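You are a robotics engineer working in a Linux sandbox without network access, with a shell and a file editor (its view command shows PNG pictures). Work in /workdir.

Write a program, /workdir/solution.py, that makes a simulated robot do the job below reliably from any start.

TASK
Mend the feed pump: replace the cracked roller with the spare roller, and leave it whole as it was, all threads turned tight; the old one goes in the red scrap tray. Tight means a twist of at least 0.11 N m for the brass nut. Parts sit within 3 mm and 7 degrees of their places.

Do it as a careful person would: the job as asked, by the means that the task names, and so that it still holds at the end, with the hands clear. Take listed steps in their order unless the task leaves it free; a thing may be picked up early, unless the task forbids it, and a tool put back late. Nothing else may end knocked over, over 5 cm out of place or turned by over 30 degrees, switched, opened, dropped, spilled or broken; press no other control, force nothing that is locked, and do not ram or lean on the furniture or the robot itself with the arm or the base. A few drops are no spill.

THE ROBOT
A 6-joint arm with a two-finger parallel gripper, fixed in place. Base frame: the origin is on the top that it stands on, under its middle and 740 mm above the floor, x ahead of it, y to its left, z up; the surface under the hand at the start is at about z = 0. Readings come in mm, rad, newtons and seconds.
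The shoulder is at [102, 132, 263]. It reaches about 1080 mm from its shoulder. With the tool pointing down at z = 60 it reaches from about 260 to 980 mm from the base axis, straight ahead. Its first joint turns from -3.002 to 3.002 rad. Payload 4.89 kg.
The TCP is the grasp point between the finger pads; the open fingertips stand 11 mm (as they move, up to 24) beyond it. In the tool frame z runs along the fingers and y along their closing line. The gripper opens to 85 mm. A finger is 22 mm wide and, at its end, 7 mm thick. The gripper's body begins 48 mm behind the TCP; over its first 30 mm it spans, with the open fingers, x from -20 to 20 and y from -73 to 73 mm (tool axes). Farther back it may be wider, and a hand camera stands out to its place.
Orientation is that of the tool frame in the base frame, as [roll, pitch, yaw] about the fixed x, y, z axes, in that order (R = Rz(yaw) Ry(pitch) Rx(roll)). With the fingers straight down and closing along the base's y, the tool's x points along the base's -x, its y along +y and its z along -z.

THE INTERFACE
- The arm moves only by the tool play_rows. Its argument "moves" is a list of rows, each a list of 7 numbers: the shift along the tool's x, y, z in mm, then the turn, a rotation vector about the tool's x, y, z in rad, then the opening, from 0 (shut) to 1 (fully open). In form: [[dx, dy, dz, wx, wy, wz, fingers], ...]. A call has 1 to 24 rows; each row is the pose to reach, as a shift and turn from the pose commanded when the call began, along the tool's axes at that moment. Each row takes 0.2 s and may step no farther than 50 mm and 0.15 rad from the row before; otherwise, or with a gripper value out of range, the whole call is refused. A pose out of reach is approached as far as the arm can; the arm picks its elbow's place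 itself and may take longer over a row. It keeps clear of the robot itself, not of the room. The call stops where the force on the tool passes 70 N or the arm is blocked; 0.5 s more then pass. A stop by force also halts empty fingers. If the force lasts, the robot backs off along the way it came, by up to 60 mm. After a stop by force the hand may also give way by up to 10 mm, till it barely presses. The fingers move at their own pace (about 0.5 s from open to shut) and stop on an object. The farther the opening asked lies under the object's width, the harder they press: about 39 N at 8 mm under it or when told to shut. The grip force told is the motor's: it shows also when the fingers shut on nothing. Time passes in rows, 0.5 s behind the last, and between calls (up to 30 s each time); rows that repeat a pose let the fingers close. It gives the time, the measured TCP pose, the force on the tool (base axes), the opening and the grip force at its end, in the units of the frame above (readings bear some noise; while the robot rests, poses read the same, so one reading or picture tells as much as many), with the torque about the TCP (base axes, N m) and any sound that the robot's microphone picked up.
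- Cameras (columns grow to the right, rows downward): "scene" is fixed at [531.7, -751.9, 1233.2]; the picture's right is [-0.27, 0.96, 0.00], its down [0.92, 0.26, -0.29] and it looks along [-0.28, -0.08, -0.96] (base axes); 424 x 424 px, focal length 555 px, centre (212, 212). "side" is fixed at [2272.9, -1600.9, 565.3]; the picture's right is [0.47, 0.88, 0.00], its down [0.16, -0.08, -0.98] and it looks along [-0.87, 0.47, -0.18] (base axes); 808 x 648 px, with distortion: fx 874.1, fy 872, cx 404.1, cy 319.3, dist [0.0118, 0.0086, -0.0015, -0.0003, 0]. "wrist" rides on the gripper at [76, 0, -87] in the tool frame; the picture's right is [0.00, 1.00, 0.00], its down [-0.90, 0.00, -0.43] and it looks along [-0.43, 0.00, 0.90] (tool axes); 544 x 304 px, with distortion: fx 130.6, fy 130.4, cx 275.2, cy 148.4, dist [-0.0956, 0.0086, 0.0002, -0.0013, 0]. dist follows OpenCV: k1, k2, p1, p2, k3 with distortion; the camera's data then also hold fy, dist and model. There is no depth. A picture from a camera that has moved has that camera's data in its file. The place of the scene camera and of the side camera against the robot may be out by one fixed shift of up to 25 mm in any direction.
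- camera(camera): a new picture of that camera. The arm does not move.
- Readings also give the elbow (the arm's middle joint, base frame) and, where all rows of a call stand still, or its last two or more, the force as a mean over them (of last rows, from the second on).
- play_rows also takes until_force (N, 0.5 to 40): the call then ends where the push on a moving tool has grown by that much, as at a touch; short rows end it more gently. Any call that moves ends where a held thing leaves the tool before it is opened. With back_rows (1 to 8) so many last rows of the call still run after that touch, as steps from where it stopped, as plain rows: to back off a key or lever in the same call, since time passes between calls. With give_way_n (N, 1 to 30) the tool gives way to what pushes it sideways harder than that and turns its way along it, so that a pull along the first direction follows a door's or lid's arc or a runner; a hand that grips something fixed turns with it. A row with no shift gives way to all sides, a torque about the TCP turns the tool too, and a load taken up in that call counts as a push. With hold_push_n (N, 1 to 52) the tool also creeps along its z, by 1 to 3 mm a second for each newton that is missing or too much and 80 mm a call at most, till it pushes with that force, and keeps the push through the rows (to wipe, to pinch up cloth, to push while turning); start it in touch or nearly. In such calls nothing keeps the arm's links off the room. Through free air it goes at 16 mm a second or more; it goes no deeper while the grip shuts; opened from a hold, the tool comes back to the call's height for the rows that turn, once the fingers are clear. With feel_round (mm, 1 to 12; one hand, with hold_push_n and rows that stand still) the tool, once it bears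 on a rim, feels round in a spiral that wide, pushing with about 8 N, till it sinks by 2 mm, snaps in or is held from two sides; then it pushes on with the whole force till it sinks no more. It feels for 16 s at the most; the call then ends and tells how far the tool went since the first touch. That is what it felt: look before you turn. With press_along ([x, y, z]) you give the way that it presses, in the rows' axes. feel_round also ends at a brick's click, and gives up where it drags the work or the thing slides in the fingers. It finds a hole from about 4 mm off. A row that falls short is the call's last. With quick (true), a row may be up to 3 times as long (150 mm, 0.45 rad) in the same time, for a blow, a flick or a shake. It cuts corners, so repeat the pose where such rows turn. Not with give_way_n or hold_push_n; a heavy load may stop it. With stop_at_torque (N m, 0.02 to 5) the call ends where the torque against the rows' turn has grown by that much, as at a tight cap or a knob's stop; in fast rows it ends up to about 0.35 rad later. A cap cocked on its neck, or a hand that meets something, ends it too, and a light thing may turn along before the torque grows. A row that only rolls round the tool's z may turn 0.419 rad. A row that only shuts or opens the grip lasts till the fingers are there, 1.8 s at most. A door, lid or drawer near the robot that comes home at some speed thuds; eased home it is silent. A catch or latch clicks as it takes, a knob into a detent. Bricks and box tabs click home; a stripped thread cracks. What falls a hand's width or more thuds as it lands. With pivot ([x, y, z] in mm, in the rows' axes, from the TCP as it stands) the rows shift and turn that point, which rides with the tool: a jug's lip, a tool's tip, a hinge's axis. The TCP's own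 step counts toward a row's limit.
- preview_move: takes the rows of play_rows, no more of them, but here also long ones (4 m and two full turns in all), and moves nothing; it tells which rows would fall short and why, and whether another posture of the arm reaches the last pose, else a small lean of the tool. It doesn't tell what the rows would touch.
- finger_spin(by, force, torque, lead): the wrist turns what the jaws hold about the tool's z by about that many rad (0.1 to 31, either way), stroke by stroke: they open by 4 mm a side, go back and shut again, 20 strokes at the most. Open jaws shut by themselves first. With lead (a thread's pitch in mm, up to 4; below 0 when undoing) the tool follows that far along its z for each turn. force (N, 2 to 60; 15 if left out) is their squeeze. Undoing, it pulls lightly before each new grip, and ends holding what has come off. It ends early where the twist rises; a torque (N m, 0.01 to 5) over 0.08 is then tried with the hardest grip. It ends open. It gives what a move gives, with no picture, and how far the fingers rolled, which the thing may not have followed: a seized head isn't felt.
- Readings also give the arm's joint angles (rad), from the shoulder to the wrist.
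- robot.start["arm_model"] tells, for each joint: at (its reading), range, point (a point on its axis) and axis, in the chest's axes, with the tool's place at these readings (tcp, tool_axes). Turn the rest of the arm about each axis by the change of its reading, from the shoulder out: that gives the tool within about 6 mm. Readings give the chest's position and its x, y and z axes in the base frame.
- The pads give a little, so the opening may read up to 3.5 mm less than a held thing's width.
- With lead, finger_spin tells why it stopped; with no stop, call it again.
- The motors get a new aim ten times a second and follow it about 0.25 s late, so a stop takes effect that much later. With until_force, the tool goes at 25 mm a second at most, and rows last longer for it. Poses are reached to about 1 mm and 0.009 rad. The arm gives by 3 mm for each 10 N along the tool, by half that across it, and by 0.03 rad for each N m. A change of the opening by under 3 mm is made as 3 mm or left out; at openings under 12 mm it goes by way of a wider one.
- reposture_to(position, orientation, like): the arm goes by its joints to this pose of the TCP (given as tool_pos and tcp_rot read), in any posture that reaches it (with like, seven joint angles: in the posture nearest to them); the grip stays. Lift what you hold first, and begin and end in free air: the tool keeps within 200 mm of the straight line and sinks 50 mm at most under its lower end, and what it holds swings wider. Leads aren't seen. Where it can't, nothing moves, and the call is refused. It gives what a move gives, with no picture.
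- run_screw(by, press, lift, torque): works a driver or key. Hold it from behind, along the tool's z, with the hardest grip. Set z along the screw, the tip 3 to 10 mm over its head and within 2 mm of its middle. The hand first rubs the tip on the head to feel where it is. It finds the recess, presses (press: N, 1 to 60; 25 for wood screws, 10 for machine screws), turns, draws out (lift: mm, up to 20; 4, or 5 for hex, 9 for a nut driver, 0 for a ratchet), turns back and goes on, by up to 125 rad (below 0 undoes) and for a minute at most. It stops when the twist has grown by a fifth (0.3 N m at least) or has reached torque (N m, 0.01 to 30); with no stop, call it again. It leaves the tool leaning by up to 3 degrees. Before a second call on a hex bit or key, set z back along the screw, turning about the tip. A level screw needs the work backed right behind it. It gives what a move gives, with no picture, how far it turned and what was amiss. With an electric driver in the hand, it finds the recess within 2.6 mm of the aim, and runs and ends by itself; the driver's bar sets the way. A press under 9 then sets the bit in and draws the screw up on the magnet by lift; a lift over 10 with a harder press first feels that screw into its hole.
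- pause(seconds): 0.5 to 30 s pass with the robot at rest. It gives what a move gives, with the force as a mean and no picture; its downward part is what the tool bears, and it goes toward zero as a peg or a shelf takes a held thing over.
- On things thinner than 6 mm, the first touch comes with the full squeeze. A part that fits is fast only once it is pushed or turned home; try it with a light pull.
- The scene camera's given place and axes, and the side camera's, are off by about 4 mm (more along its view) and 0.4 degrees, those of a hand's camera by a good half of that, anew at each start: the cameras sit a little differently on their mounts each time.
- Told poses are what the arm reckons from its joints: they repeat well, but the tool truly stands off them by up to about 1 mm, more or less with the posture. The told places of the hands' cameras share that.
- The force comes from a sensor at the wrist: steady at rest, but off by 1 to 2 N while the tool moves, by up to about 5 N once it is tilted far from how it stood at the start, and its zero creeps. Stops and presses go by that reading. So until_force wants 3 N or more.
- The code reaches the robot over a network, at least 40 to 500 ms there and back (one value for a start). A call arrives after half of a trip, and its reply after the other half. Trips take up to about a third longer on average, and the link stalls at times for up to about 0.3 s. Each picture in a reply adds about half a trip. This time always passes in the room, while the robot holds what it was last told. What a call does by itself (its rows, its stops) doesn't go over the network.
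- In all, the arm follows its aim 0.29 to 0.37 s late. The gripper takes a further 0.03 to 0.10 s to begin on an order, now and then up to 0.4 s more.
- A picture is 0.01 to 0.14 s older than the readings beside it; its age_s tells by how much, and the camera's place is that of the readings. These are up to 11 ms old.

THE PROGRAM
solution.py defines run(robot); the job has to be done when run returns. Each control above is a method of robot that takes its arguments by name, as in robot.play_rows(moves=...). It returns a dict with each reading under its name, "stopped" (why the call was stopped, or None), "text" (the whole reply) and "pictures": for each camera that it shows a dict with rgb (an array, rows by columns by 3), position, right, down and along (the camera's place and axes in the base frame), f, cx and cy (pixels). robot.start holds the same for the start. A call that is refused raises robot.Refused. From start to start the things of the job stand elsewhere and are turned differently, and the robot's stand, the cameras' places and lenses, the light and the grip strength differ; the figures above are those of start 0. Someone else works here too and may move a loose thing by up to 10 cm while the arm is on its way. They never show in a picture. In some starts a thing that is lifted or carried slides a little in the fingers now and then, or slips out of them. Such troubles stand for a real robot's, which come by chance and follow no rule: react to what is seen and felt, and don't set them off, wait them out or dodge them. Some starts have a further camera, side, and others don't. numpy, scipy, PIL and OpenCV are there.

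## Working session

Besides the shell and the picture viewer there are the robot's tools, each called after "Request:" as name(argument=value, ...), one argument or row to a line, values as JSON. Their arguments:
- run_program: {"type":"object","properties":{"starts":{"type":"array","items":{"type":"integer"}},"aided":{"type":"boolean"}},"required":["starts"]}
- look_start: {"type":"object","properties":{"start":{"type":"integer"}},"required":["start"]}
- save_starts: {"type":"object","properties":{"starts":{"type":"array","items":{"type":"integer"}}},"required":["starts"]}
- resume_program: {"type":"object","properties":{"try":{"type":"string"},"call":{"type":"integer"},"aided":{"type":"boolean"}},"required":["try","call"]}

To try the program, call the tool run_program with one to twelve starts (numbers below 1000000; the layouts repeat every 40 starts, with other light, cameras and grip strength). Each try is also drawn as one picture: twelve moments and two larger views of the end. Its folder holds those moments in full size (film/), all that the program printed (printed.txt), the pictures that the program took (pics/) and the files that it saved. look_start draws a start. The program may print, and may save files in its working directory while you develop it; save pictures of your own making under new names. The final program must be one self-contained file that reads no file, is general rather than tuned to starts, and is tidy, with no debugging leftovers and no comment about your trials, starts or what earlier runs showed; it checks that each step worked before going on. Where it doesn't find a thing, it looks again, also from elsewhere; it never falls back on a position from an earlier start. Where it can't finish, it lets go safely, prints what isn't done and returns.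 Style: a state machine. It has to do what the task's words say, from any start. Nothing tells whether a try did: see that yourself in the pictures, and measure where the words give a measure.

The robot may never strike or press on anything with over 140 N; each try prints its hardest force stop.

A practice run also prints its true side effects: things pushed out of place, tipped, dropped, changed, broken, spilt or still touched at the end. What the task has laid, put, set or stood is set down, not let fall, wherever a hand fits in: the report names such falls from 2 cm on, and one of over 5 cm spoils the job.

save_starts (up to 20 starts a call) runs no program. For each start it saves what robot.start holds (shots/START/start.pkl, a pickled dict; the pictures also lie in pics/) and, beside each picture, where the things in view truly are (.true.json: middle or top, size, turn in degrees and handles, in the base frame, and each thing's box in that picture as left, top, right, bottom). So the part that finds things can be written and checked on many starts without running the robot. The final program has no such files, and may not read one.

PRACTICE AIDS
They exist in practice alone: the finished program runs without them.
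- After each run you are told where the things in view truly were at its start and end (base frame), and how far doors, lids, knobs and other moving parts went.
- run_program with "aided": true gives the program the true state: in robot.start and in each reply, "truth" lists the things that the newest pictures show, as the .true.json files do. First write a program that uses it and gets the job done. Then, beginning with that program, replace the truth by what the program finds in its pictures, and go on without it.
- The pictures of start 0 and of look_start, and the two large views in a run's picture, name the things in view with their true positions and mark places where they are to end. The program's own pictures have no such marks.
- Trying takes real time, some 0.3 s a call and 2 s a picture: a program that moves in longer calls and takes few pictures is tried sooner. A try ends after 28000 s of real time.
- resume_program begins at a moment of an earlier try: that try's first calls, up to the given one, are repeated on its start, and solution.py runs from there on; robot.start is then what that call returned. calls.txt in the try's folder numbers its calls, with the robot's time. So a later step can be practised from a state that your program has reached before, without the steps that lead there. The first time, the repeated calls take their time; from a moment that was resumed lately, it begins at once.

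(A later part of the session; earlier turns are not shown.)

View /tmp/scene0.png

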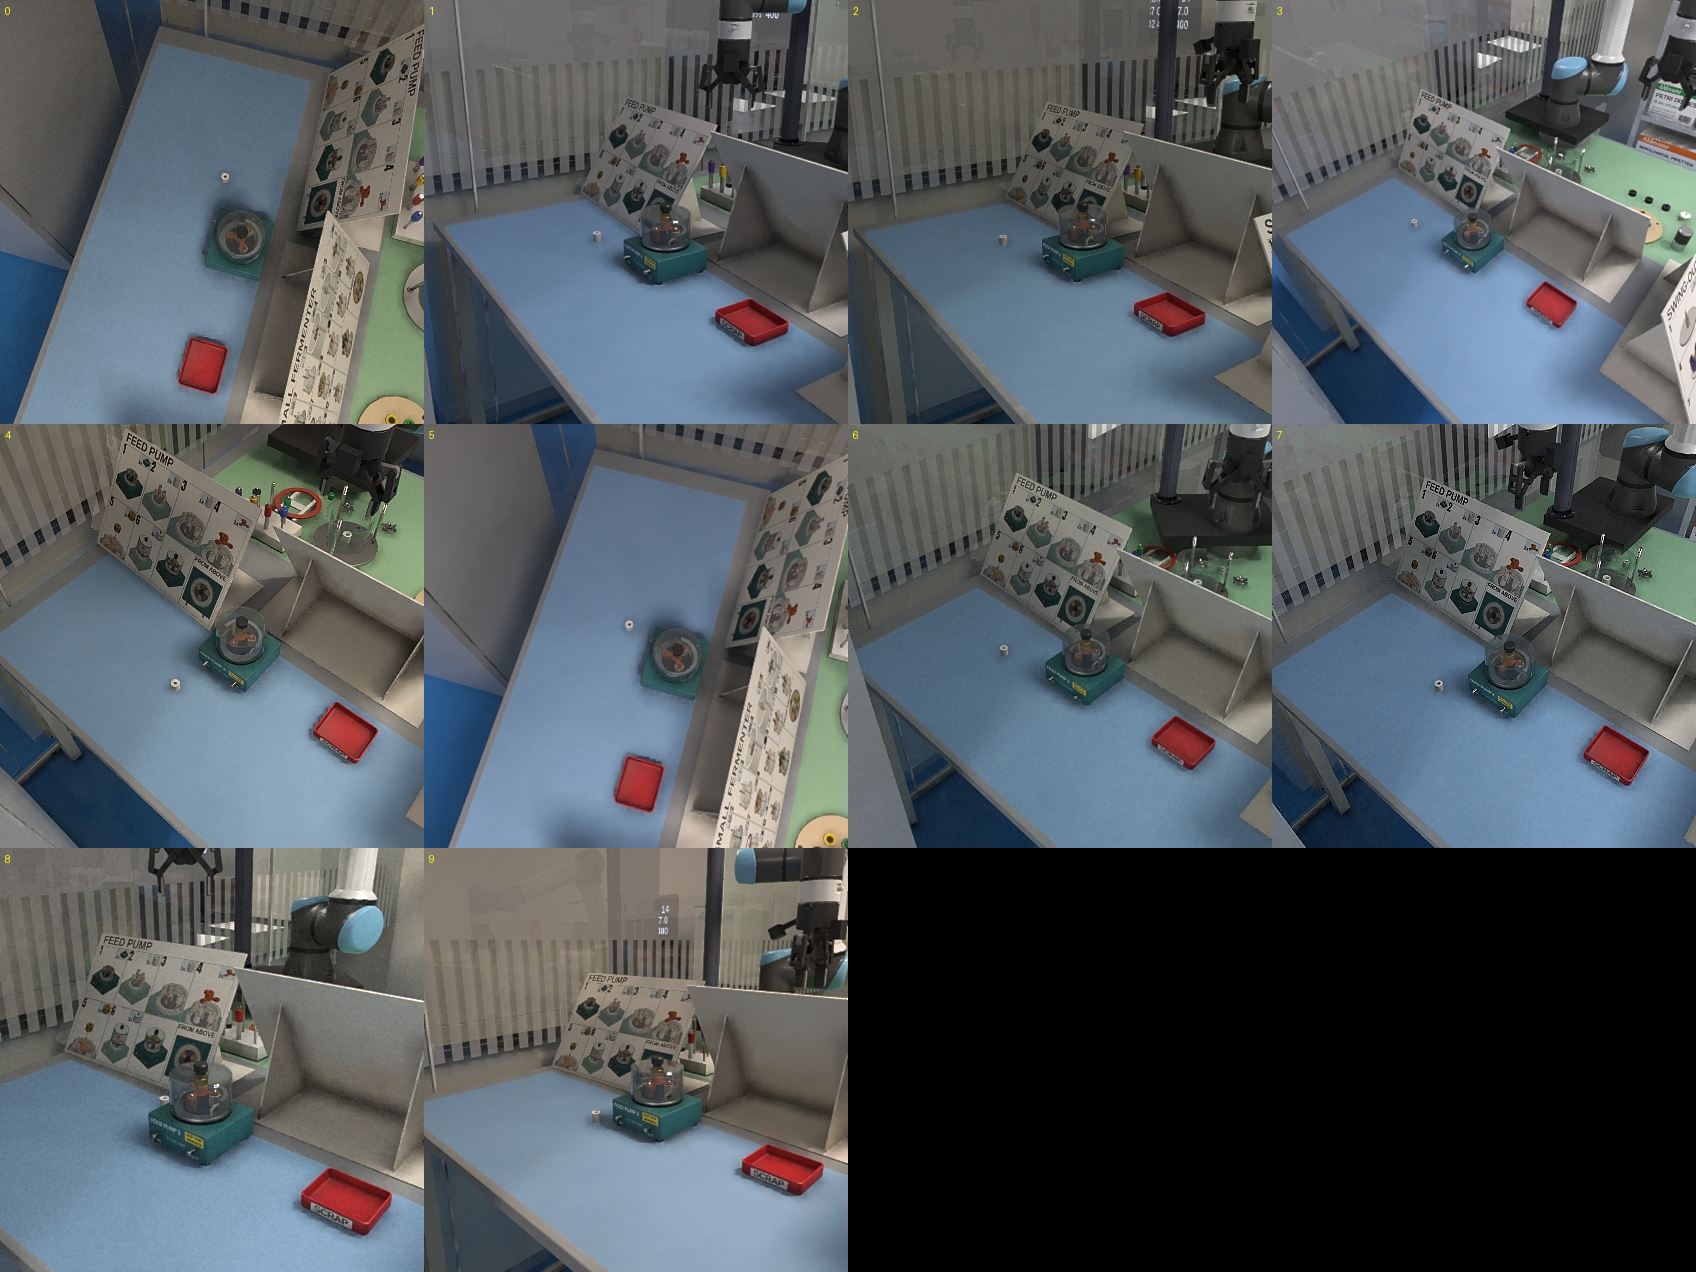

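View /tmp/scene1.png

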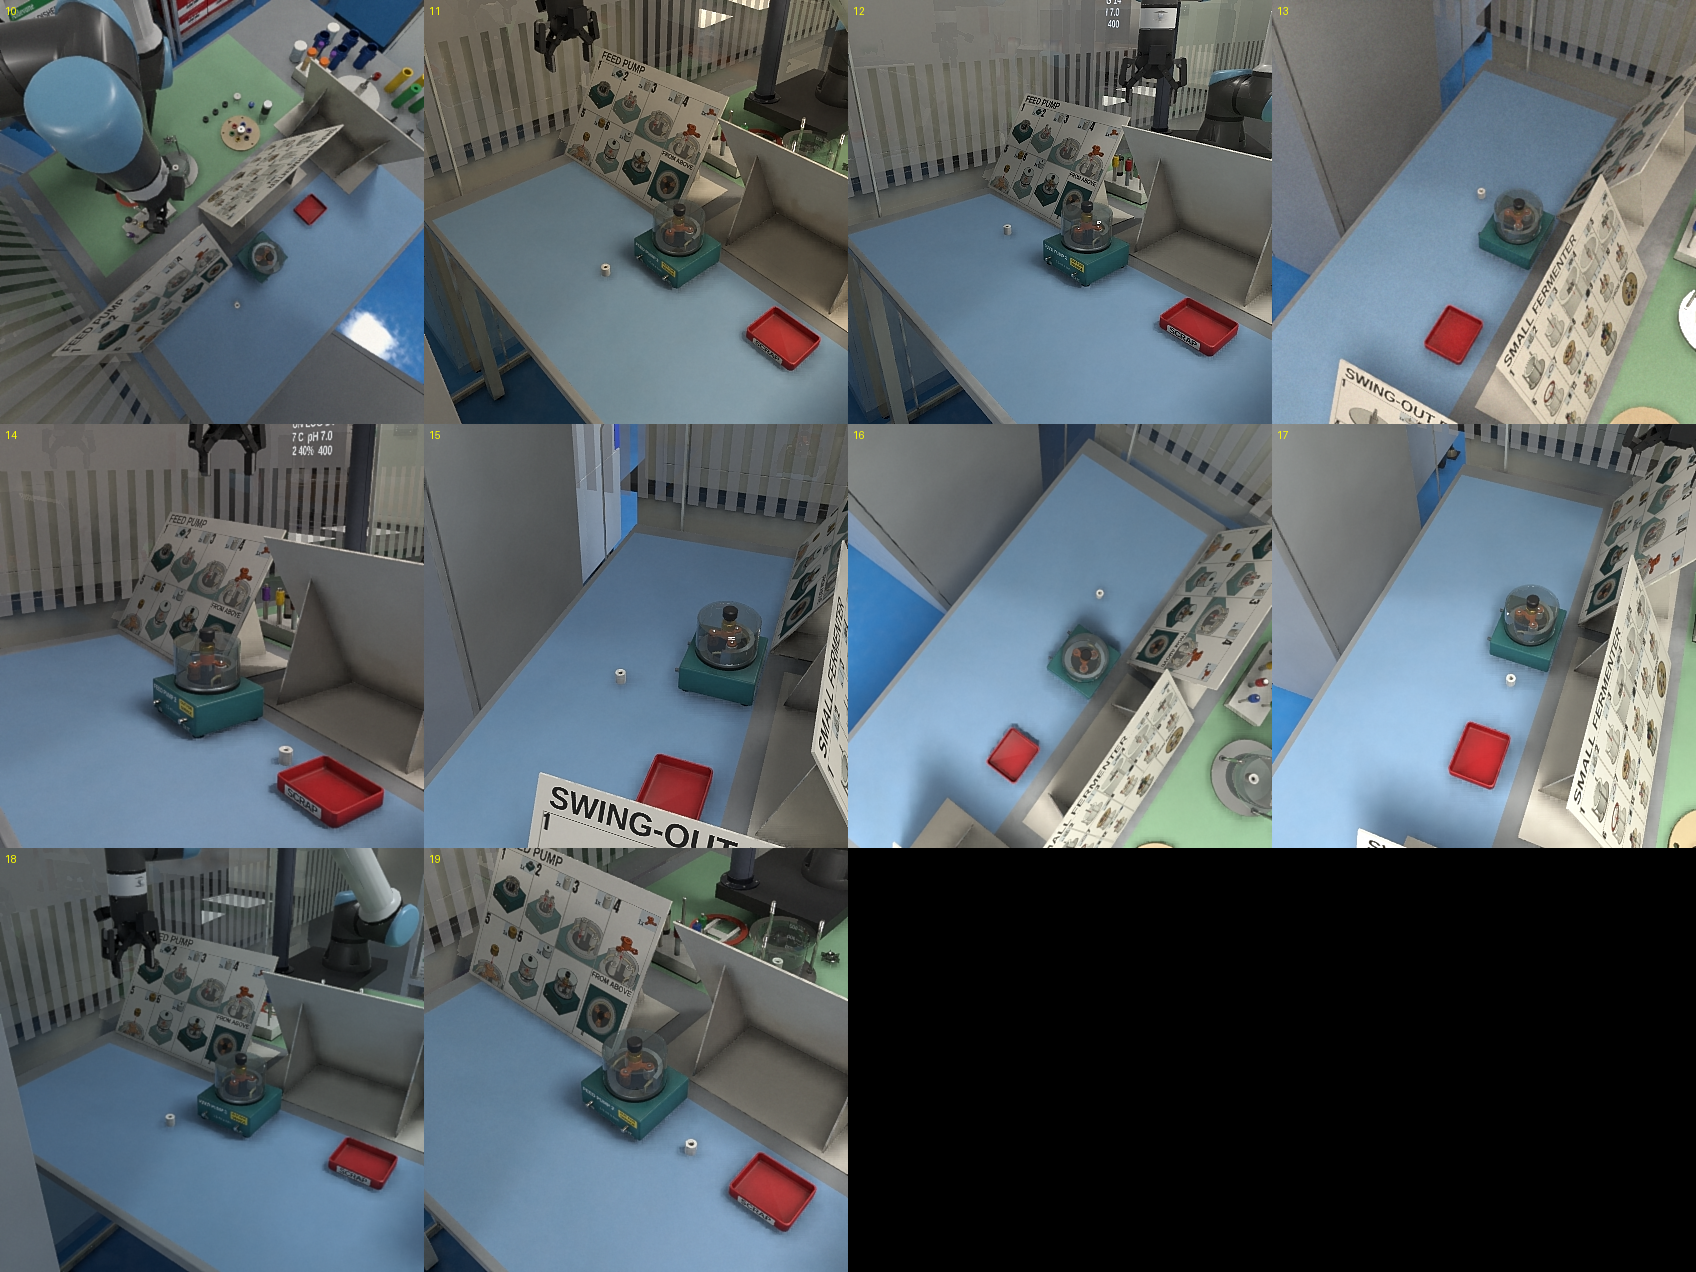

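```bash
cd /workdir; cat > /tmp/z.py <<'E'
from PIL import Image
a=Image.open('shots/19/pics/000_scene.png').crop((30,0,300,310)).resize((1080,1240),Image.LANCZOS)
b=Image.open('shots/14/pics/000_scene.png').crop((130,180,290,330)).resize((800,750),Image.LANCZOS)
M=Image.new('RGB',(1880,1240));M.paste(a,(0,0));M.paste(b,(1080,0));M.save('/tmp/z.png')
E
python3 /tmp/z.py
```

```text
(no output)
```

View /tmp/z.png

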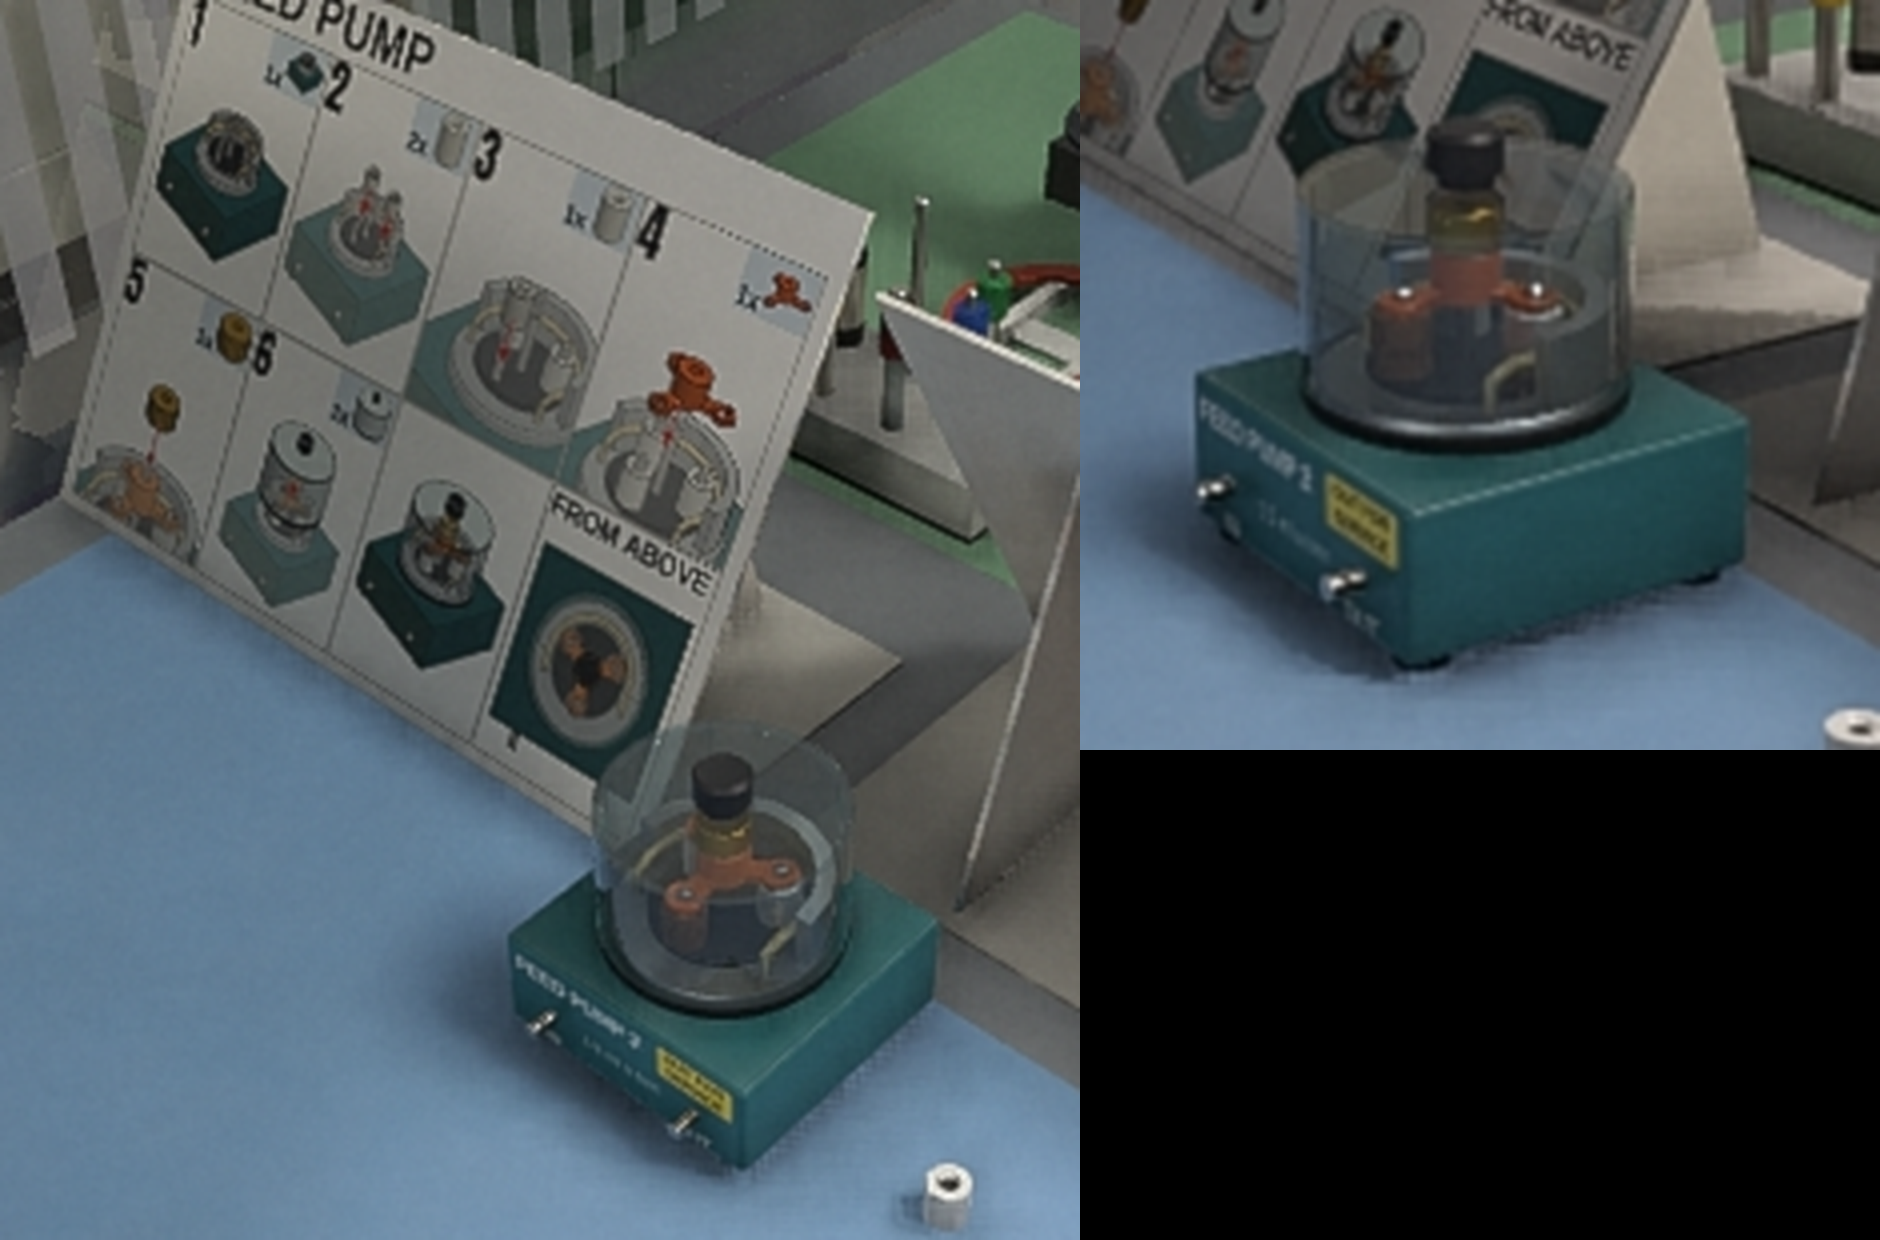

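```bash
cd /workdir; cat > /tmp/s.py <<'E'
import pickle,json,numpy as np,glob
seen={}
for s in range(40):
    d=pickle.load(open(f'shots/{s}/start.pkl','rb'))
    t=json.load(open(f'shots/{s}/pics/000_scene.true.json'))['things']
    T={x['name']:x for x in t}
    c=np.array(T['pump cover']['centre']);y=np.radians(T['pump cover']['yaw'])
    R=np.array([[np.cos(y),np.sin(y)],[-np.sin(y),np.cos(y)]])
    loc=lambda p:np.round(R@(np.array(p[:2])-c[:2])).astype(int).tolist()
    print(s,'yaw',T['pump cover']['yaw'],'c',c[:2],'r',int(np.hypot(*c[:2])),'spare',loc(T['spare roller']['centre']),int(np.hypot(*T['spare roller']['centre'][:2])),'base',loc([0,0]),'tool',loc(d['tool_pos']),int(d['tool_pos'][2]),'tray',loc(T['red scrap tray inside']['top']),'crk',loc(T['cracked roller']['centre']), 'cam',loc(d['pictures']['scene']['position']),int(d['pictures']['scene']['position'][2]), 'J',d['joint angles'][:2])
    for x in t:
        if x['name'] not in seen: seen[x['name']]=(loc(x.get('centre',x.get('top'))),x['size'],x.get('foot_top_z'),x['yaw']-T['pump cover']['yaw'],{k:v for k,v in x.items() if k not in('name','centre','size','yaw','tilt','foot_top_z','box','top')})
for k,v in seen.items():print(k,v)
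E
python3 /tmp/s.py
```

```text
0 yaw 0.0 c [ 215. -760.] r 789 spare [-151, -74] 836 base [-215, 760] tool [384, 731] 353 tray [270, -5] crk [0, -23] cam [317, 8] 1233 J [-0.305, 0.096]
1 yaw 45.0 c [ 654. -421.] r 777 spare [-196, -54] 815 base [-165, 760] tool [-154, 287] 289 tray [269, -5] crk [0, -23] cam [895, -638] 554 J [-1.173, -0.12]
2 yaw 0.0 c [ 265. -710.] r 757 spare [-201, -85] 797 base [-265, 710] tool [110, 285] 339 tray [270, -5] crk [0, -23] cam [911, -646] 529 J [-1.189, 0.079]
3 yaw 90.0 c [760. 165.] r 777 spare [-208, -45] 806 base [-165, 760] tool [247, 452] 379 tray [270, -5] crk [0, -23] cam [467, -476] 744 J [0.747, -0.059]
4 yaw 90.0 c [760. 165.] r 777 spare [-58, -143] 909 base [-165, 760] tool [60, 213] 333 tray [270, -5] crk [0, -23] cam [321, -460] 882 J [0.182, 0.103]
5 yaw 0.0 c [ 165. -760.] r 777 spare [-65, -125] 890 base [-165, 760] tool [425, 704] 353 tray [270, -5] crk [0, -23] cam [359, 24] 1258 J [-0.358, 0.082]
6 yaw 45.0 c [ 619. -456.] r 768 spare [-199, -69] 832 base [-115, 760] tool [92, 364] 339 tray [269, -5] crk [0, -23] cam [610, -689] 891 J [-0.696, -0.274]
7 yaw 0.0 c [ 165. -760.] r 777 spare [-118, -100] 861 base [-165, 760] tool [-125, 234] 329 tray [270, -5] crk [0, -23] cam [364, -522] 782 J [-1.866, 0.082]
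8 yaw 45.0 c [ 725. -350.] r 805 spare [-129, 40] 732 base [-265, 760] tool [-245, 238] 375 tray [269, -5] crk [0, -23] cam [507, -574] 480 J [-1.115, -0.058]
9 yaw 0.0 c [ 215. -760.] r 789 spare [-99, -75] 843 base [-215, 760] tool [166, 271] 273 tray [270, -5] crk [0, -23] cam [545, -596] 368 J [-1.222, 0.262]
10 yaw 45.0 c [ 583. -492.] r 762 spare [-174, -64] 831 base [-64, 760] tool [-124, 278] 304 tray [271, -5] crk [1, -23] cam [-131, 128] 726 J [-1.314, -0.082]
11 yaw 0.0 c [ 165. -760.] r 777 spare [-65, -136] 901 base [-165, 760] tool [-355, 8] 323 tray [270, -5] crk [0, -23] cam [534, -550] 725 J [-2.061, 0.749]
12 yaw 45.0 c [ 654. -421.] r 777 spare [-222, -42] 804 base [-165, 760] tool [-64, 259] 299 tray [271, -5] crk [0, -23] cam [541, -544] 485 J [-0.953, -0.049]
13 yaw 0.0 c [ 165. -760.] r 777 spare [-70, -127] 892 base [-165, 760] tool [425, 704] 353 tray [270, -5] crk [0, -23] cam [656, 274] 1109 J [-0.36, 0.082]
14 yaw 0.0 c [ 165. -760.] r 777 spare [180, 6] 829 base [-165, 760] tool [-153, 145] 367 tray [270, -5] crk [0, -23] cam [670, -451] 397 J [-1.868, 0.274]
15 yaw 90.0 c [ 710. -185.] r 733 spare [73, -161] 878 base [185, 710] tool [-314, 352] 368 tray [270, -5] crk [0, -23] cam [715, 113] 642 J [-1.264, 0.194]
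16 yaw 90.0 c [760. 165.] r 777 spare [-166, -68] 828 base [-165, 760] tool [183, 469] 357 tray [270, -5] crk [0, -23] cam [160, 49] 1081 J [0.656, -0.208]
17 yaw 0.0 c [ 115. -760.] r 768 spare [108, -1] 793 base [-115, 760] tool [-132, 149] 363 tray [270, -5] crk [0, -23] cam [513, 95] 812 J [-1.916, 0.272]
18 yaw 0.0 c [ 165. -760.] r 777 spare [-93, -113] 875 base [-165, 760] tool [-269, -9] 270 tray [270, -5] crk [0, -23] cam [473, -708] 618 J [-1.953, 0.744]
19 yaw 0.0 c [ 115. -760.] r 768 spare [133, -20] 818 base [-115, 760] tool [281, 376] 320 tray [270, -5] crk [0, -23] cam [429, -474] 755 J [-1.117, 0.047]
20 yaw 0.0 c [ 215. -760.] r 789 spare [173, 45] 813 base [-215, 760] tool [61, 297] 297 tray [270, -5] crk [0, -23] cam [520, -376] 686 J [-1.4, 0.07]
21 yaw 0.0 c [ 215. -760.] r 789 spare [-93, -112] 880 base [-215, 760] tool [-178, 144] 294 tray [270, -5] crk [0, -23] cam [492, -580] 685 J [-1.827, 0.318]
22 yaw 0.0 c [ 165. -760.] r 777 spare [173, 0] 831 base [-165, 760] tool [202, 494] 291 tray [270, -5] crk [0, -23] cam [724, -510] 994 J [-1.049, -0.19]
23 yaw 0.0 c [ 265. -710.] r 757 spare [-185, -23] 737 base [-265, 710] tool [134, 273] 343 tray [270, -5] crk [0, -23] cam [456, 396] 741 J [-1.155, 0.136]
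24 yaw 0.0 c [ 165. -760.] r 777 spare [-25, -123] 894 base [-165, 760] tool [188, 479] 344 tray [270, -5] crk [0, -23] cam [1004, -616] 474 J [-1.101, -0.234]
25 yaw 0.0 c [ 165. -760.] r 777 spare [-99, -44] 806 base [-165, 760] tool [287, 440] 290 tray [270, -5] crk [0, -23] cam [-235, 245] 1103 J [-0.953, 0.065]
26 yaw 0.0 c [ 165. -760.] r 777 spare [-131, -29] 789 base [-165, 760] tool [-80, 315] 373 tray [270, -5] crk [0, -23] cam [652, -410] 444 J [-1.82, -0.143]
27 yaw 0.0 c [ 165. -760.] r 777 spare [-108, -22] 784 base [-165, 760] tool [-363, 10] 250 tray [270, -5] crk [0, -23] cam [351, -451] 877 J [-2.072, 0.773]
28 yaw 45.0 c [ 371. -633.] r 733 spare [-146, -22] 803 base [185, 710] tool [-42, 265] 364 tray [271, -5] crk [0, -23] cam [435, -389] 766 J [-1.655, -0.042]
29 yaw 45.0 c [ 619. -456.] r 768 spare [-143, -40] 800 base [-115, 760] tool [123, 317] 316 tray [269, -5] crk [0, -23] cam [566, -536] 381 J [-0.635, -0.106]
30 yaw 0.0 c [ 165. -760.] r 777 spare [-62, -186] 951 base [-165, 760] tool [103, 404] 289 tray [270, -5] crk [0, -23] cam [568, 427] 1162 J [-1.374, -0.171]
31 yaw 45.0 c [ 583. -491.] r 762 spare [-122, -96] 857 base [-65, 759] tool [-159, 125] 320 tray [270, -6] crk [0, -24] cam [629, 169] 666 J [-1.236, 0.276]
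32 yaw 45.0 c [ 619. -456.] r 768 spare [-190, -27] 790 base [-115, 760] tool [-266, 276] 380 tray [269, -5] crk [0, -23] cam [756, -215] 348 J [-1.48, -0.056]
33 yaw 0.0 c [ 165. -760.] r 777 spare [148, 68] 759 base [-165, 760] tool [-407, 23] 459 tray [270, -5] crk [0, -23] cam [605, 148] 760 J [-2.129, 0.915]
34 yaw 0.0 c [ 165. -760.] r 777 spare [-123, -121] 882 base [-165, 760] tool [186, 324] 282 tray [270, -5] crk [0, -23] cam [775, 351] 983 J [-1.241, 0.115]
35 yaw 45.0 c [ 725. -350.] r 805 spare [-122, 35] 739 base [-265, 760] tool [38, 207] 324 tray [269, -5] crk [0, -23] cam [476, -437] 707 J [-0.55, 0.194]
36 yaw 0.0 c [ 165. -760.] r 777 spare [132, 16] 801 base [-165, 760] tool [434, 732] 353 tray [270, -5] crk [0, -23] cam [-220, 533] 1234 J [-0.304, 0.096]
37 yaw 90.0 c [760. 165.] r 777 spare [-167, -78] 838 base [-165, 760] tool [-395, 159] 323 tray [270, -5] crk [0, -23] cam [601, -391] 667 J [-0.634, 0.229]
38 yaw 45.0 c [ 371. -633.] r 733 spare [-228, 8] 814 base [185, 710] tool [705, 351] 352 tray [271, -5] crk [0, -23] cam [908, 18] 961 J [-0.037, 0.176]
39 yaw 0.0 c [ 165. -760.] r 777 spare [-132, -131] 891 base [-165, 760] tool [423, 697] 353 tray [270, -5] crk [0, -23] cam [654, 291] 1104 J [-0.374, 0.077]
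spare roller ([-151, -74], [18.0, 18.0, 20.0], [0.0, 20.0], -148.0, {})
roller retainer ([0, -6], [55.0, 49.0, 16.0], [87.0, 103.0], 0.0, {})
brass nut ([0, 0], [22.0, 22.0, 13.0], [104.0, 117.0], 0.0, {})
pump cover ([0, 0], [102.0, 102.0, 86.0], [55.0, 141.0], 0.0, {})
cracked roller ([0, -23], [18.0, 18.0, 20.0], [67.0, 87.0], 0.0, {})
red scrap tray inside ([270, -5], [90.0, 76.0], None, 0.0, {})
thumb nut ([232, 560], [26.0, 26.0, 15.0], [0.0, 15.0], 180.0, {})
pump roller ([20, 11], [18.0, 18.0, 20.0], [67.0, 87.0], 0.0, {})
air sparger ([-139, 345], [18.0, 18.0, 131.0], [5.0, 136.0], -180.0, {})
acidity probe ([-186, 346], [18.0, 18.0, 112.0], [5.0, 117.0], -180.0, {})
harvest tube ([-162, 394], [18.0, 18.0, 116.0], [5.0, 121.0], -180.0, {})
oxygen probe ([-234, 346], [18.0, 18.0, 112.0], [5.0, 117.0], -180.0, {})
stirrer shaft ([-210, 394], [8.0, 8.0, 134.0], [5.0, 139.0], -180.0, {})
temperature probe ([-282, 346], [18.0, 18.0, 112.0], [5.0, 117.0], -180.0, {})
exhaust condenser ([-258, 394], [23.0, 23.0, 95.0], [6.0, 101.0], -180.0, {})
probe holder ([-210, 370], [185.0, 85.0, 36.0], [0.0, 36.0], -180.0, {})
fermenter leaflet ([165, 197], [420.0, 193.0, 265.0], [0.0, 265.0], 180.0, {})
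fermenter vessel ([-10, 460], [170.0, 170.0, 136.0], [0.0, 136.0], -180.0, {})
head plate ([300, 415], [165.0, 165.0, 32.0], [0.0, 32.0], 180.0, {})
feed pump ([0, -6], [130.0, 137.0, 113.0], [0.0, 114.0], 0.0, {})
impeller ([50, 588], [44.0, 39.0, 18.0], [0.0, 18.0], -180.0, {})
pump leaflet ([-282, 188], [420.0, 193.0, 265.0], [0.0, 265.0], -4.0, {})
scrap tray ([270, -5], [100.0, 85.0, 22.0], [0.0, 22.0], 0.0, {})
spacer sleeve ([-15, 595], [18.0, 17.0, 20.0], [0.0, 20.0], -180.0, {})
rotor leaflet ([531, 140], [420.0, 193.0, 265.0], [0.0, 265.0], 90.0, {})
```

```bash
cd /workdir; cat > dev/lib.py <<'E'
import numpy as np, pickle, time
from scipy.spatial.transform import Rotation as Rot
def rpy(r): return Rot.from_euler('xyz', r).as_matrix()
def down(yaw, tilt=0.0):
    """tool x (camera side) points along yaw"""
    x=np.array([np.cos(yaw),np.sin(yaw),0]); z=np.array([0,0,-1.0])
    return np.column_stack([x,np.cross(z,x),z])@Rot.from_rotvec([0,tilt,0]).as_matrix()
class Arm:
    def __init__(s,robot):
        s.robot=robot; s.r=robot.start; s.p=np.array(s.r['tool_pos'],float); s.R=rpy(s.r['tcp_rot']); s.g=min(1,s.r['width']/85); s.n=0; s.log=[]
    def take(s,r,tag=''):
        s.r=r; s.n+=1
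        print(s.n,tag,'t',r.get('time_s'),'p',r.get('tool_pos'),'rot',r.get('tcp_rot'),'F',r.get('force'),'T',r.get('wrist_torque'),'w',r.get('width'),r.get('grip_force'),'J7',r.get('joint angles',[0])[-1],'stop',r.get('stopped'),list(r.get('pictures',{})))
        return r
    def sync(s):
        s.p=np.array(s.r['tool_pos'],float); s.R=rpy(s.r['tcp_rot'])
    def go(s,p=None,R=None,g=None,step=40,rstep=0.14,hold=0,**kw):
        p=s.p if p is None else np.array(p,float); R=s.R if R is None else R; g=s.g if g is None else g
        w=Rot.from_matrix(s.R.T@R).as_rotvec()
        n=max(1,int(np.ceil(np.linalg.norm(p-s.p)/step)),int(np.ceil(np.linalg.norm(w)/rstep)))
        poses=[(s.p+(p-s.p)*k/n,s.R@Rot.from_rotvec(w*k/n).as_matrix()) for k in range(1,n+1)]+[(p,R)]*hold
        while poses:
            c,poses=poses[:24],poses[24:]
            rows=[[*(s.R.T@(q-s.p)),*Rot.from_matrix(s.R.T@Q).as_rotvec(),g] for q,Q in c]
            r=s.take(s.robot.play_rows(moves=[[float(v) for v in x] for x in rows],**kw),'go')
            s.g=g
            if r['stopped']: s.sync(); return r
            s.p,s.R=c[-1]
        return r
    def snap(s,tag,cam='wrist'):
        r=s.robot.camera(camera=cam)
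        s.log.append((tag,r,s.r))
        pickle.dump(s.log,open('log.pkl','wb'))
        return r
E
cat > dev/e1.py <<'E'
def run(robot):
    A=Arm(robot)
    T={x['name']:x for x in robot.start['truth']} if isinstance(robot.start['truth'],list) else None
    print(robot.start['truth'])
    c=np.array(T['pump cover']['centre']); c[2]=0; yaw=np.radians(T['pump cover']['yaw'])
    W=lambda x,y,z: c+Rot.from_euler('z',yaw).apply([x,y,z])
    r=A.go([A.p[0],A.p[1],380]); print(r['text']); print(r.keys())
    A.go(W(0,-60,380),down(yaw+np.pi/2))
    r=A.snap('high'); print(r['text'], r.keys())
    A.go(W(0,-60,260)); A.snap('mid')
    A.go(W(0,-60,180)); A.snap('low'); A.snap('sc','scene'); A.snap('sd','side')
    A.go(W(0,-40,180),down(yaw)); A.snap('x+');A.snap('sc','scene'); A.snap('sd','side')
    A.go(W(0,0,180)); A.snap('x+0')
    A.go(W(-70,0,180)); A.snap('x+top')
E
cat dev/lib.py dev/e1.py > solution.py
```

```text
(no output)
```

Request:
run_program(
  starts=[19],
  aided=true,
)

```text
start 19: the program ran to its end; ended at 17 s after 17 calls; force stops 0; side effects: none; picture: runs/003_start19/film.png
truly, at the start (base frame, mm): spare roller middle [248.0, -780.0, 10.0], turned -24.0 degrees; pump roller middle [135.0, -749.0, 77.0], turned 0.0 degrees; pump roller middle [95.0, -749.0, 77.0], turned 0.0 degrees; roller retainer middle [115.0, -766.0, 95.0], turned 0.0 degrees; brass nut middle [115.0, -760.0, 110.0], turned 0.0 degrees; pump cover middle [115.0, -760.0, 98.0], turned 0.0 degrees; cracked roller middle [115.0, -783.0, 77.0], turned 0.0 degrees; red scrap tray inside top [385.0, -765.0, 4.0], turned 0.0 degrees; fermenter leaflet middle [280.0, -564.0, 133.0], turned 180.0 degrees; head plate middle [415.0, -345.0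, 16.0], turned 180.0 degrees; thumb nut middle [347.0, -200.0, 8.0], turned 180.0 degrees; fermenter vessel middle [105.0, -300.0, 68.0], turned -180.0 degrees; rotor leaflet middle [646.0, -620.0, 133.0], turned 90.0 degrees; impeller middle [165.0, -172.0, 9.0], turned 180.0 degrees
truly, at the end (base frame, mm): spare roller middle [248.0, -780.0, 10.0], turned -24.0 degrees; pump roller middle [135.0, -749.0, 77.0], turned 0.0 degrees; pump roller middle [95.0, -749.0, 77.0], turned 0.0 degrees; roller retainer middle [115.0, -766.0, 95.0], turned 0.0 degrees; brass nut middle [115.0, -760.0, 110.0], turned 0.0 degrees; pump cover middle [115.0, -760.0, 98.0], turned 0.0 degrees; cracked roller middle [115.0, -783.0, 77.0], turned 0.0 degrees; red scrap tray inside top [385.0, -765.0, 4.0], turned 0.0 degrees; feed pump middle [115.0, -766.0, 57.0], turned 0.0 degrees; pump leaflet middle [-180.0, -626.0, 133.0], turned 0.0 degrees; fermenter leaflet middle [280.0, -564.0, 133.0], turned 180.0 degrees; air sparger middle [-24.0, -415.0, 71.0], turned 180.0 degrees; acidity probe middle [-71.0, -414.0, 61.0], turned 180.0 degrees; scrap tray middle [385.0, -765.0, 11.0], turned 0.0 degrees; oxygen probe middle [-119.0, -414.0, 61.0], turned 180.0 degrees; harvest tube middle [-47.0, -366.0, 63.0], turned -180.0 degrees
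'centre': [280.0, -564.0, 133.0], 'size': [420.0, 193.0, 265.0], 'yaw': 180.0, 'tilt': 0, 'foot_top_z': [0.0, 265.0]}, {'name': 'head plate', 'centre': [415.0, -345.0, 16.0], 'size': [165.0, 165.0, 32.0], 'yaw': 180.0, 'tilt': 0, 'foot_top_z': [0.0, 32.0]}, {'name': 'thumb nut', 'centre': [347.0, -200.0, 8.0], 'size': [26.0, 26.0, 15.0], 'yaw': 180.0, 'tilt': 0, 'foot_top_z': [0.0, 15.0]}, {'name': 'fermenter vessel', 'centre': [105.0, -300.0, 68.0], 'size': [170.0, 170.0, 136.0], 'yaw': -180.0, 'tilt': 0, 'foot_top_z': [0.0, 136.0]}, {'name': 'rotor leaflet', 'centre': [646.0, -620.0, 133.0], 'size': [420.0, 193.0, 265.0], 'yaw': 90.0, 'tilt': 0, 'foot_top_z': [0.0, 265.0]}, {'name': 'impeller', 'centre': [165.0, -172.0, 9.0], 'size': [44.0, 39.0, 18.0], 'yaw': 180.0, 'tilt': 0, 'foot_top_z': [0.0, 18.0]}]
1 go t 1.2 p [395.8, -383.3, 380.3] rot [-3.138, 0.002, -3.14] F [-0.3, -0.3, -0.7] T [0.05, -0.04, -0.03] w 85.2 0.1 J7 -1.119 stop None []
time_s: 1.2
tool_pos: [395.8, -383.3, 380.3]
tcp_rot: [-3.138, 0.002, -3.14]
force: [-0.3, -0.3, -0.7]
wrist_torque: [0.05, -0.04, -0.03]
width: 85.2
grip_force: 0.1
joint angles: [-1.117, 0.01, 0.0, 1.73, 1.744, 1.571, -1.119]
elbow: [68.0, -1.0, 688.0]
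joints allow a turn about the tool's z of: [4.189, -1.92]
chest position: [0.2, -0.2, 262.9]
chest axes: [[1.0, 0.0, 0.0], [0.0, 1.0, 0.0], [0.0, 0.0, 1.0]]
dict_keys(['stopped', 'text', 'time_s', 'tool_pos', 'tcp_rot', 'force', 'wrist_torque', 'width', 'grip_force', 'joint angles', 'elbow', "joints allow a turn about the tool's z of", 'chest position', 'chest axes', 'truth', 'pictures'])
2 go t 4.7 p [114.6, -820.3, 379.8] rot [3.141, -0.003, 1.571] F [-0.1, 0.0, -0.5] T [0.0, 0.01, -0.02] w 85.2 0.1 J7 -0.098 stop None []
taken dict_keys(['stopped', 'text', 'taken', 'truth', 'pictures'])
3 go t 6.5 p [114.8, -819.9, 260.3] rot [-3.14, -0.004, 1.574] F [-0.3, -0.3, 0.5] T [0.05, -0.06, 0.01] w 85.2 0.1 J7 -0.099 stop None []
4 go t 8.2 p [114.8, -820.1, 180.1] rot [-3.14, -0.002, 1.574] F [-0.1, -0.2, 0.5] T [0.03, -0.02, 0.0] w 85.2 0.1 J7 -0.099 stop None []
5 go t 12.8 p [114.9, -799.8, 179.9] rot [3.142, 0.0, 0.002] F [-0.1, -0.7, -0.5] T [0.11, -0.05, 0.01] w 85.2 0.1 J7 1.47 stop None []
6 go t 15.0 p [114.5, -760.0, 180.7] rot [3.14, -0.002, 0.002] F [-0.2, -0.3, 0.0] T [0.04, -0.02, 0.0] w 85.2 0.1 J7 1.464 stop None []
7 go t 16.8 p [44.7, -760.5, 180.7] rot [3.142, -0.004, 0.002] F [0.2, 0.1, -0.1] T [-0.01, 0.01, -0.01] w 85.2 0.1 J7 1.372 stop None []
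```

```bash
cd /workdir; ls -R runs/003_start19 | head -70; cat runs/003_start19/calls.txt | cut -c1-200
```

```text
runs/003_start19:
calls.txt
film
film.png
log.pkl
pics
printed.txt
solution.py

runs/003_start19/film:
00_0s.png
01_0s.png
02_7s.png
03_7s.png
04_7s.png
05_9s.png
06_9s.png
07_13s.png
08_13s.png
09_13s.png
10_17s.png
11_17s.png

runs/003_start19/pics:
000_scene.json
000_scene.png
000_side.json
000_side.png
000_wrist.json
000_wrist.png
003_wrist.json
003_wrist.png
006_wrist.json
006_wrist.png
008_wrist.json
008_wrist.png
009_scene.json
009_scene.png
010_side.json
010_side.png
012_wrist.json
012_wrist.png
013_scene.json
013_scene.png
014_side.json
014_side.png
016_wrist.json
016_wrist.png
018_wrist.json
018_wrist.png
1 1.2 s play_rows
2 4.7 s play_rows
3 4.9 s camera
4 6.5 s play_rows
5 6.8 s camera
6 8.2 s play_rows
7 8.4 s camera
8 8.9 s camera
9 9.4 s camera
10 12.8 s play_rows
11 13.0 s camera
12 13.4 s camera
13 13.8 s camera
14 15.0 s play_rows
15 15.3 s camera
16 16.8 s play_rows
17 17.0 s camera
```

View /workdir/runs/003_start19/film.png

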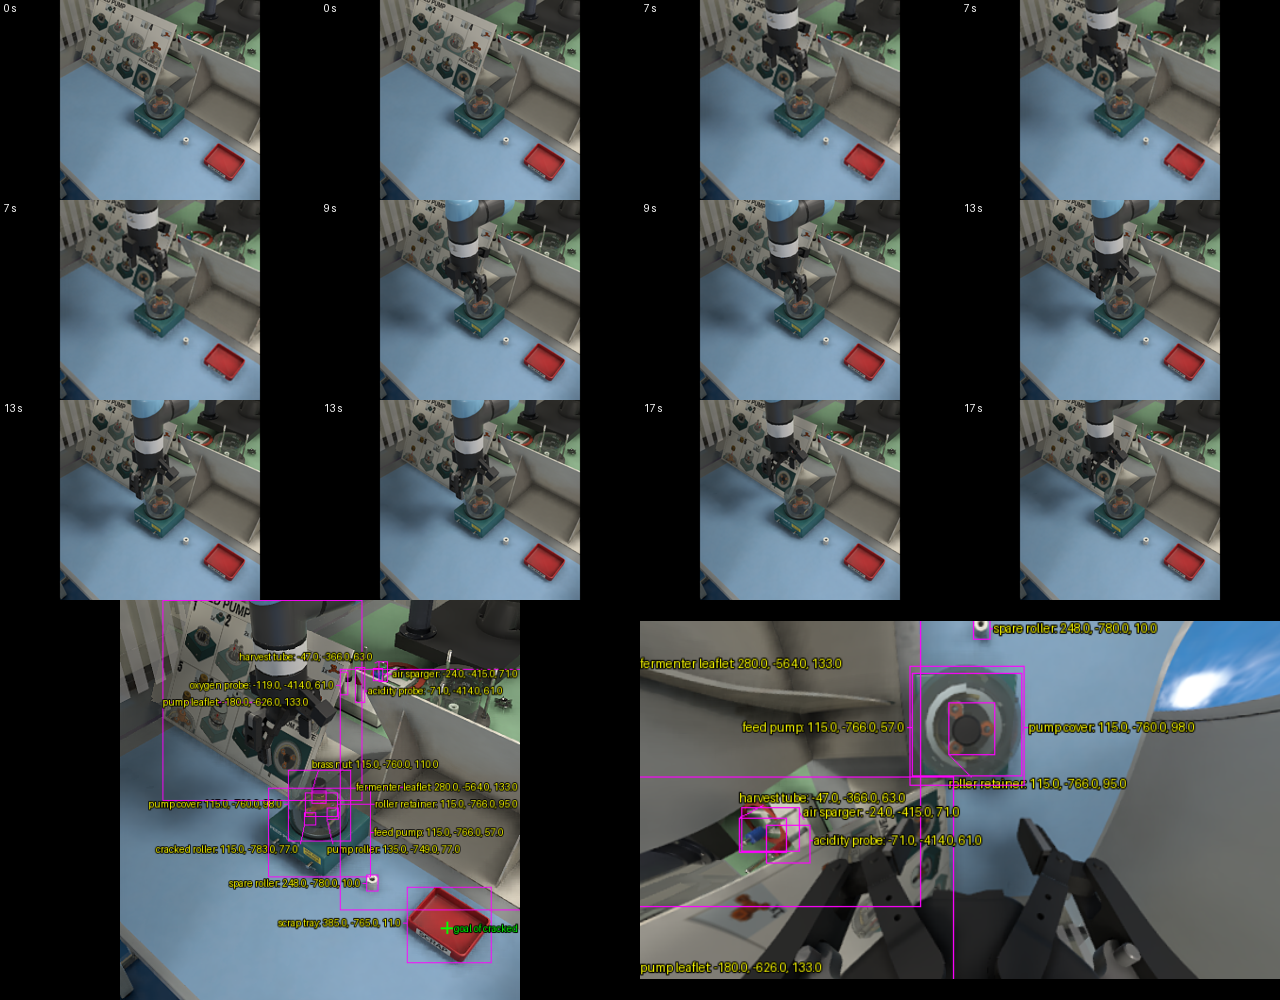

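```bash
cd /workdir; cat > dev/m.py <<'E'
import sys
from PIL import Image, ImageDraw
# usage: m.py out cols scale [x0,y0,x1,y1|-] files...
out,cols,sc,crop=sys.argv[1],int(sys.argv[2]),float(sys.argv[3]),sys.argv[4]
ims=[]
for f in sys.argv[5:]:
    im=Image.open(f).convert('RGB')
    if crop!='-': im=im.crop(tuple(map(int,crop.split(','))))
    im=im.resize((int(im.width*sc),int(im.height*sc)),Image.BICUBIC); ImageDraw.Draw(im).text((3,3),'/'.join(f.split('/')[-3::2]),fill=(255,255,0)); ims.append(im)
w=max(i.width for i in ims);h=max(i.height for i in ims)
M=Image.new('RGB',(w*cols,h*((len(ims)+cols-1)//cols)))
for k,i in enumerate(ims): M.paste(i,(w*(k%cols),h*(k//cols)))
M.save(out)
E
P=runs/003_start19/pics; python3 dev/m.py /tmp/a.png 2 1.5 - $P/00[368]_wrist.png $P/01[268]_wrist.png
python3 - <<'E'
import json,numpy as np,glob
for s in range(40):
    T={}
    for f in glob.glob(f'/workdir/shots/{s}/pics/*.true.json'):
        T.update({x['name']:x for x in json.load(open(f))['things']})
    c=np.array(T['pump cover']['centre']);y=np.radians(T['pump cover']['yaw'])
    R=np.array([[np.cos(y),np.sin(y)],[-np.sin(y),np.cos(y)]])
    loc=lambda p:np.round(R@(np.array(p[:2])-c[:2])).astype(int).tolist()
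    print(s,[(n[:4],loc(T[n]['centre']),T[n]['yaw']-T['pump cover']['yaw']) for n in T if 'leaflet' in n],end='; ')
E
```

```text
0 []; 1 []; 2 [('ferm', [165, 197], 180.0)]; 3 [('ferm', [165, 196], -180.0)]; 4 [('ferm', [165, 196], -180.0)]; 5 []; 6 [('ferm', [165, 196], -180.0)]; 7 [('pump', [-282, 188], -4.0)]; 8 [('pump', [-302, 183], 2.0)]; 9 [('ferm', [165, 196], 180.0)]; 10 []; 11 [('pump', [-302, 167], 3.0)]; 12 [('ferm', [165, 197], -180.0), ('pump', [-296, 170], -3.0)]; 13 []; 14 [('pump', [-296, 172], -1.0)]; 15 [('pump', [-301, 162], 0.0)]; 16 [('ferm', [165, 196], -180.0)]; 17 [('pump', [-283, 184], 1.0)]; 18 [('pump', [-279, 200], -3.0)]; 19 [('ferm', [165, 196], 180.0), ('roto', [531, 140], 90.0)]; 20 [('ferm', [165, 196], 180.0)]; 21 [('pump', [-294, 181], -1.0)]; 22 [('ferm', [165, 196], 180.0)]; 23 [('ferm', [165, 197], 180.0)]; 24 [('ferm', [165, 196], 180.0)]; 25 [('ferm', [165, 196], 180.0), ('roto', [531, 140], 90.0)]; 26 []; 27 [('pump', [-296, 168], -1.0)]; 28 [('ferm', [165, 197], -180.0), ('pump', [-289, 189], 1.0)]; 29 [('ferm', [165, 196], -180.0)]; 30 [('ferm', [165, 196], 180.0)]; 31 [('pump', [-285, 187], -2.0)]; 32 [('pump', [-301, 167], 3.0)]; 33 [('pump', [-274, 192], -1.0)]; 34 [('ferm', [165, 196], 180.0)]; 35 [('ferm', [165, 196], -180.0), ('pump', [-276, 190], 0.0)]; 36 []; 37 [('pump', [-281, 191], 3.0)]; 38 [('roto', [532, 140], 90.0)]; 39 []; 
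```

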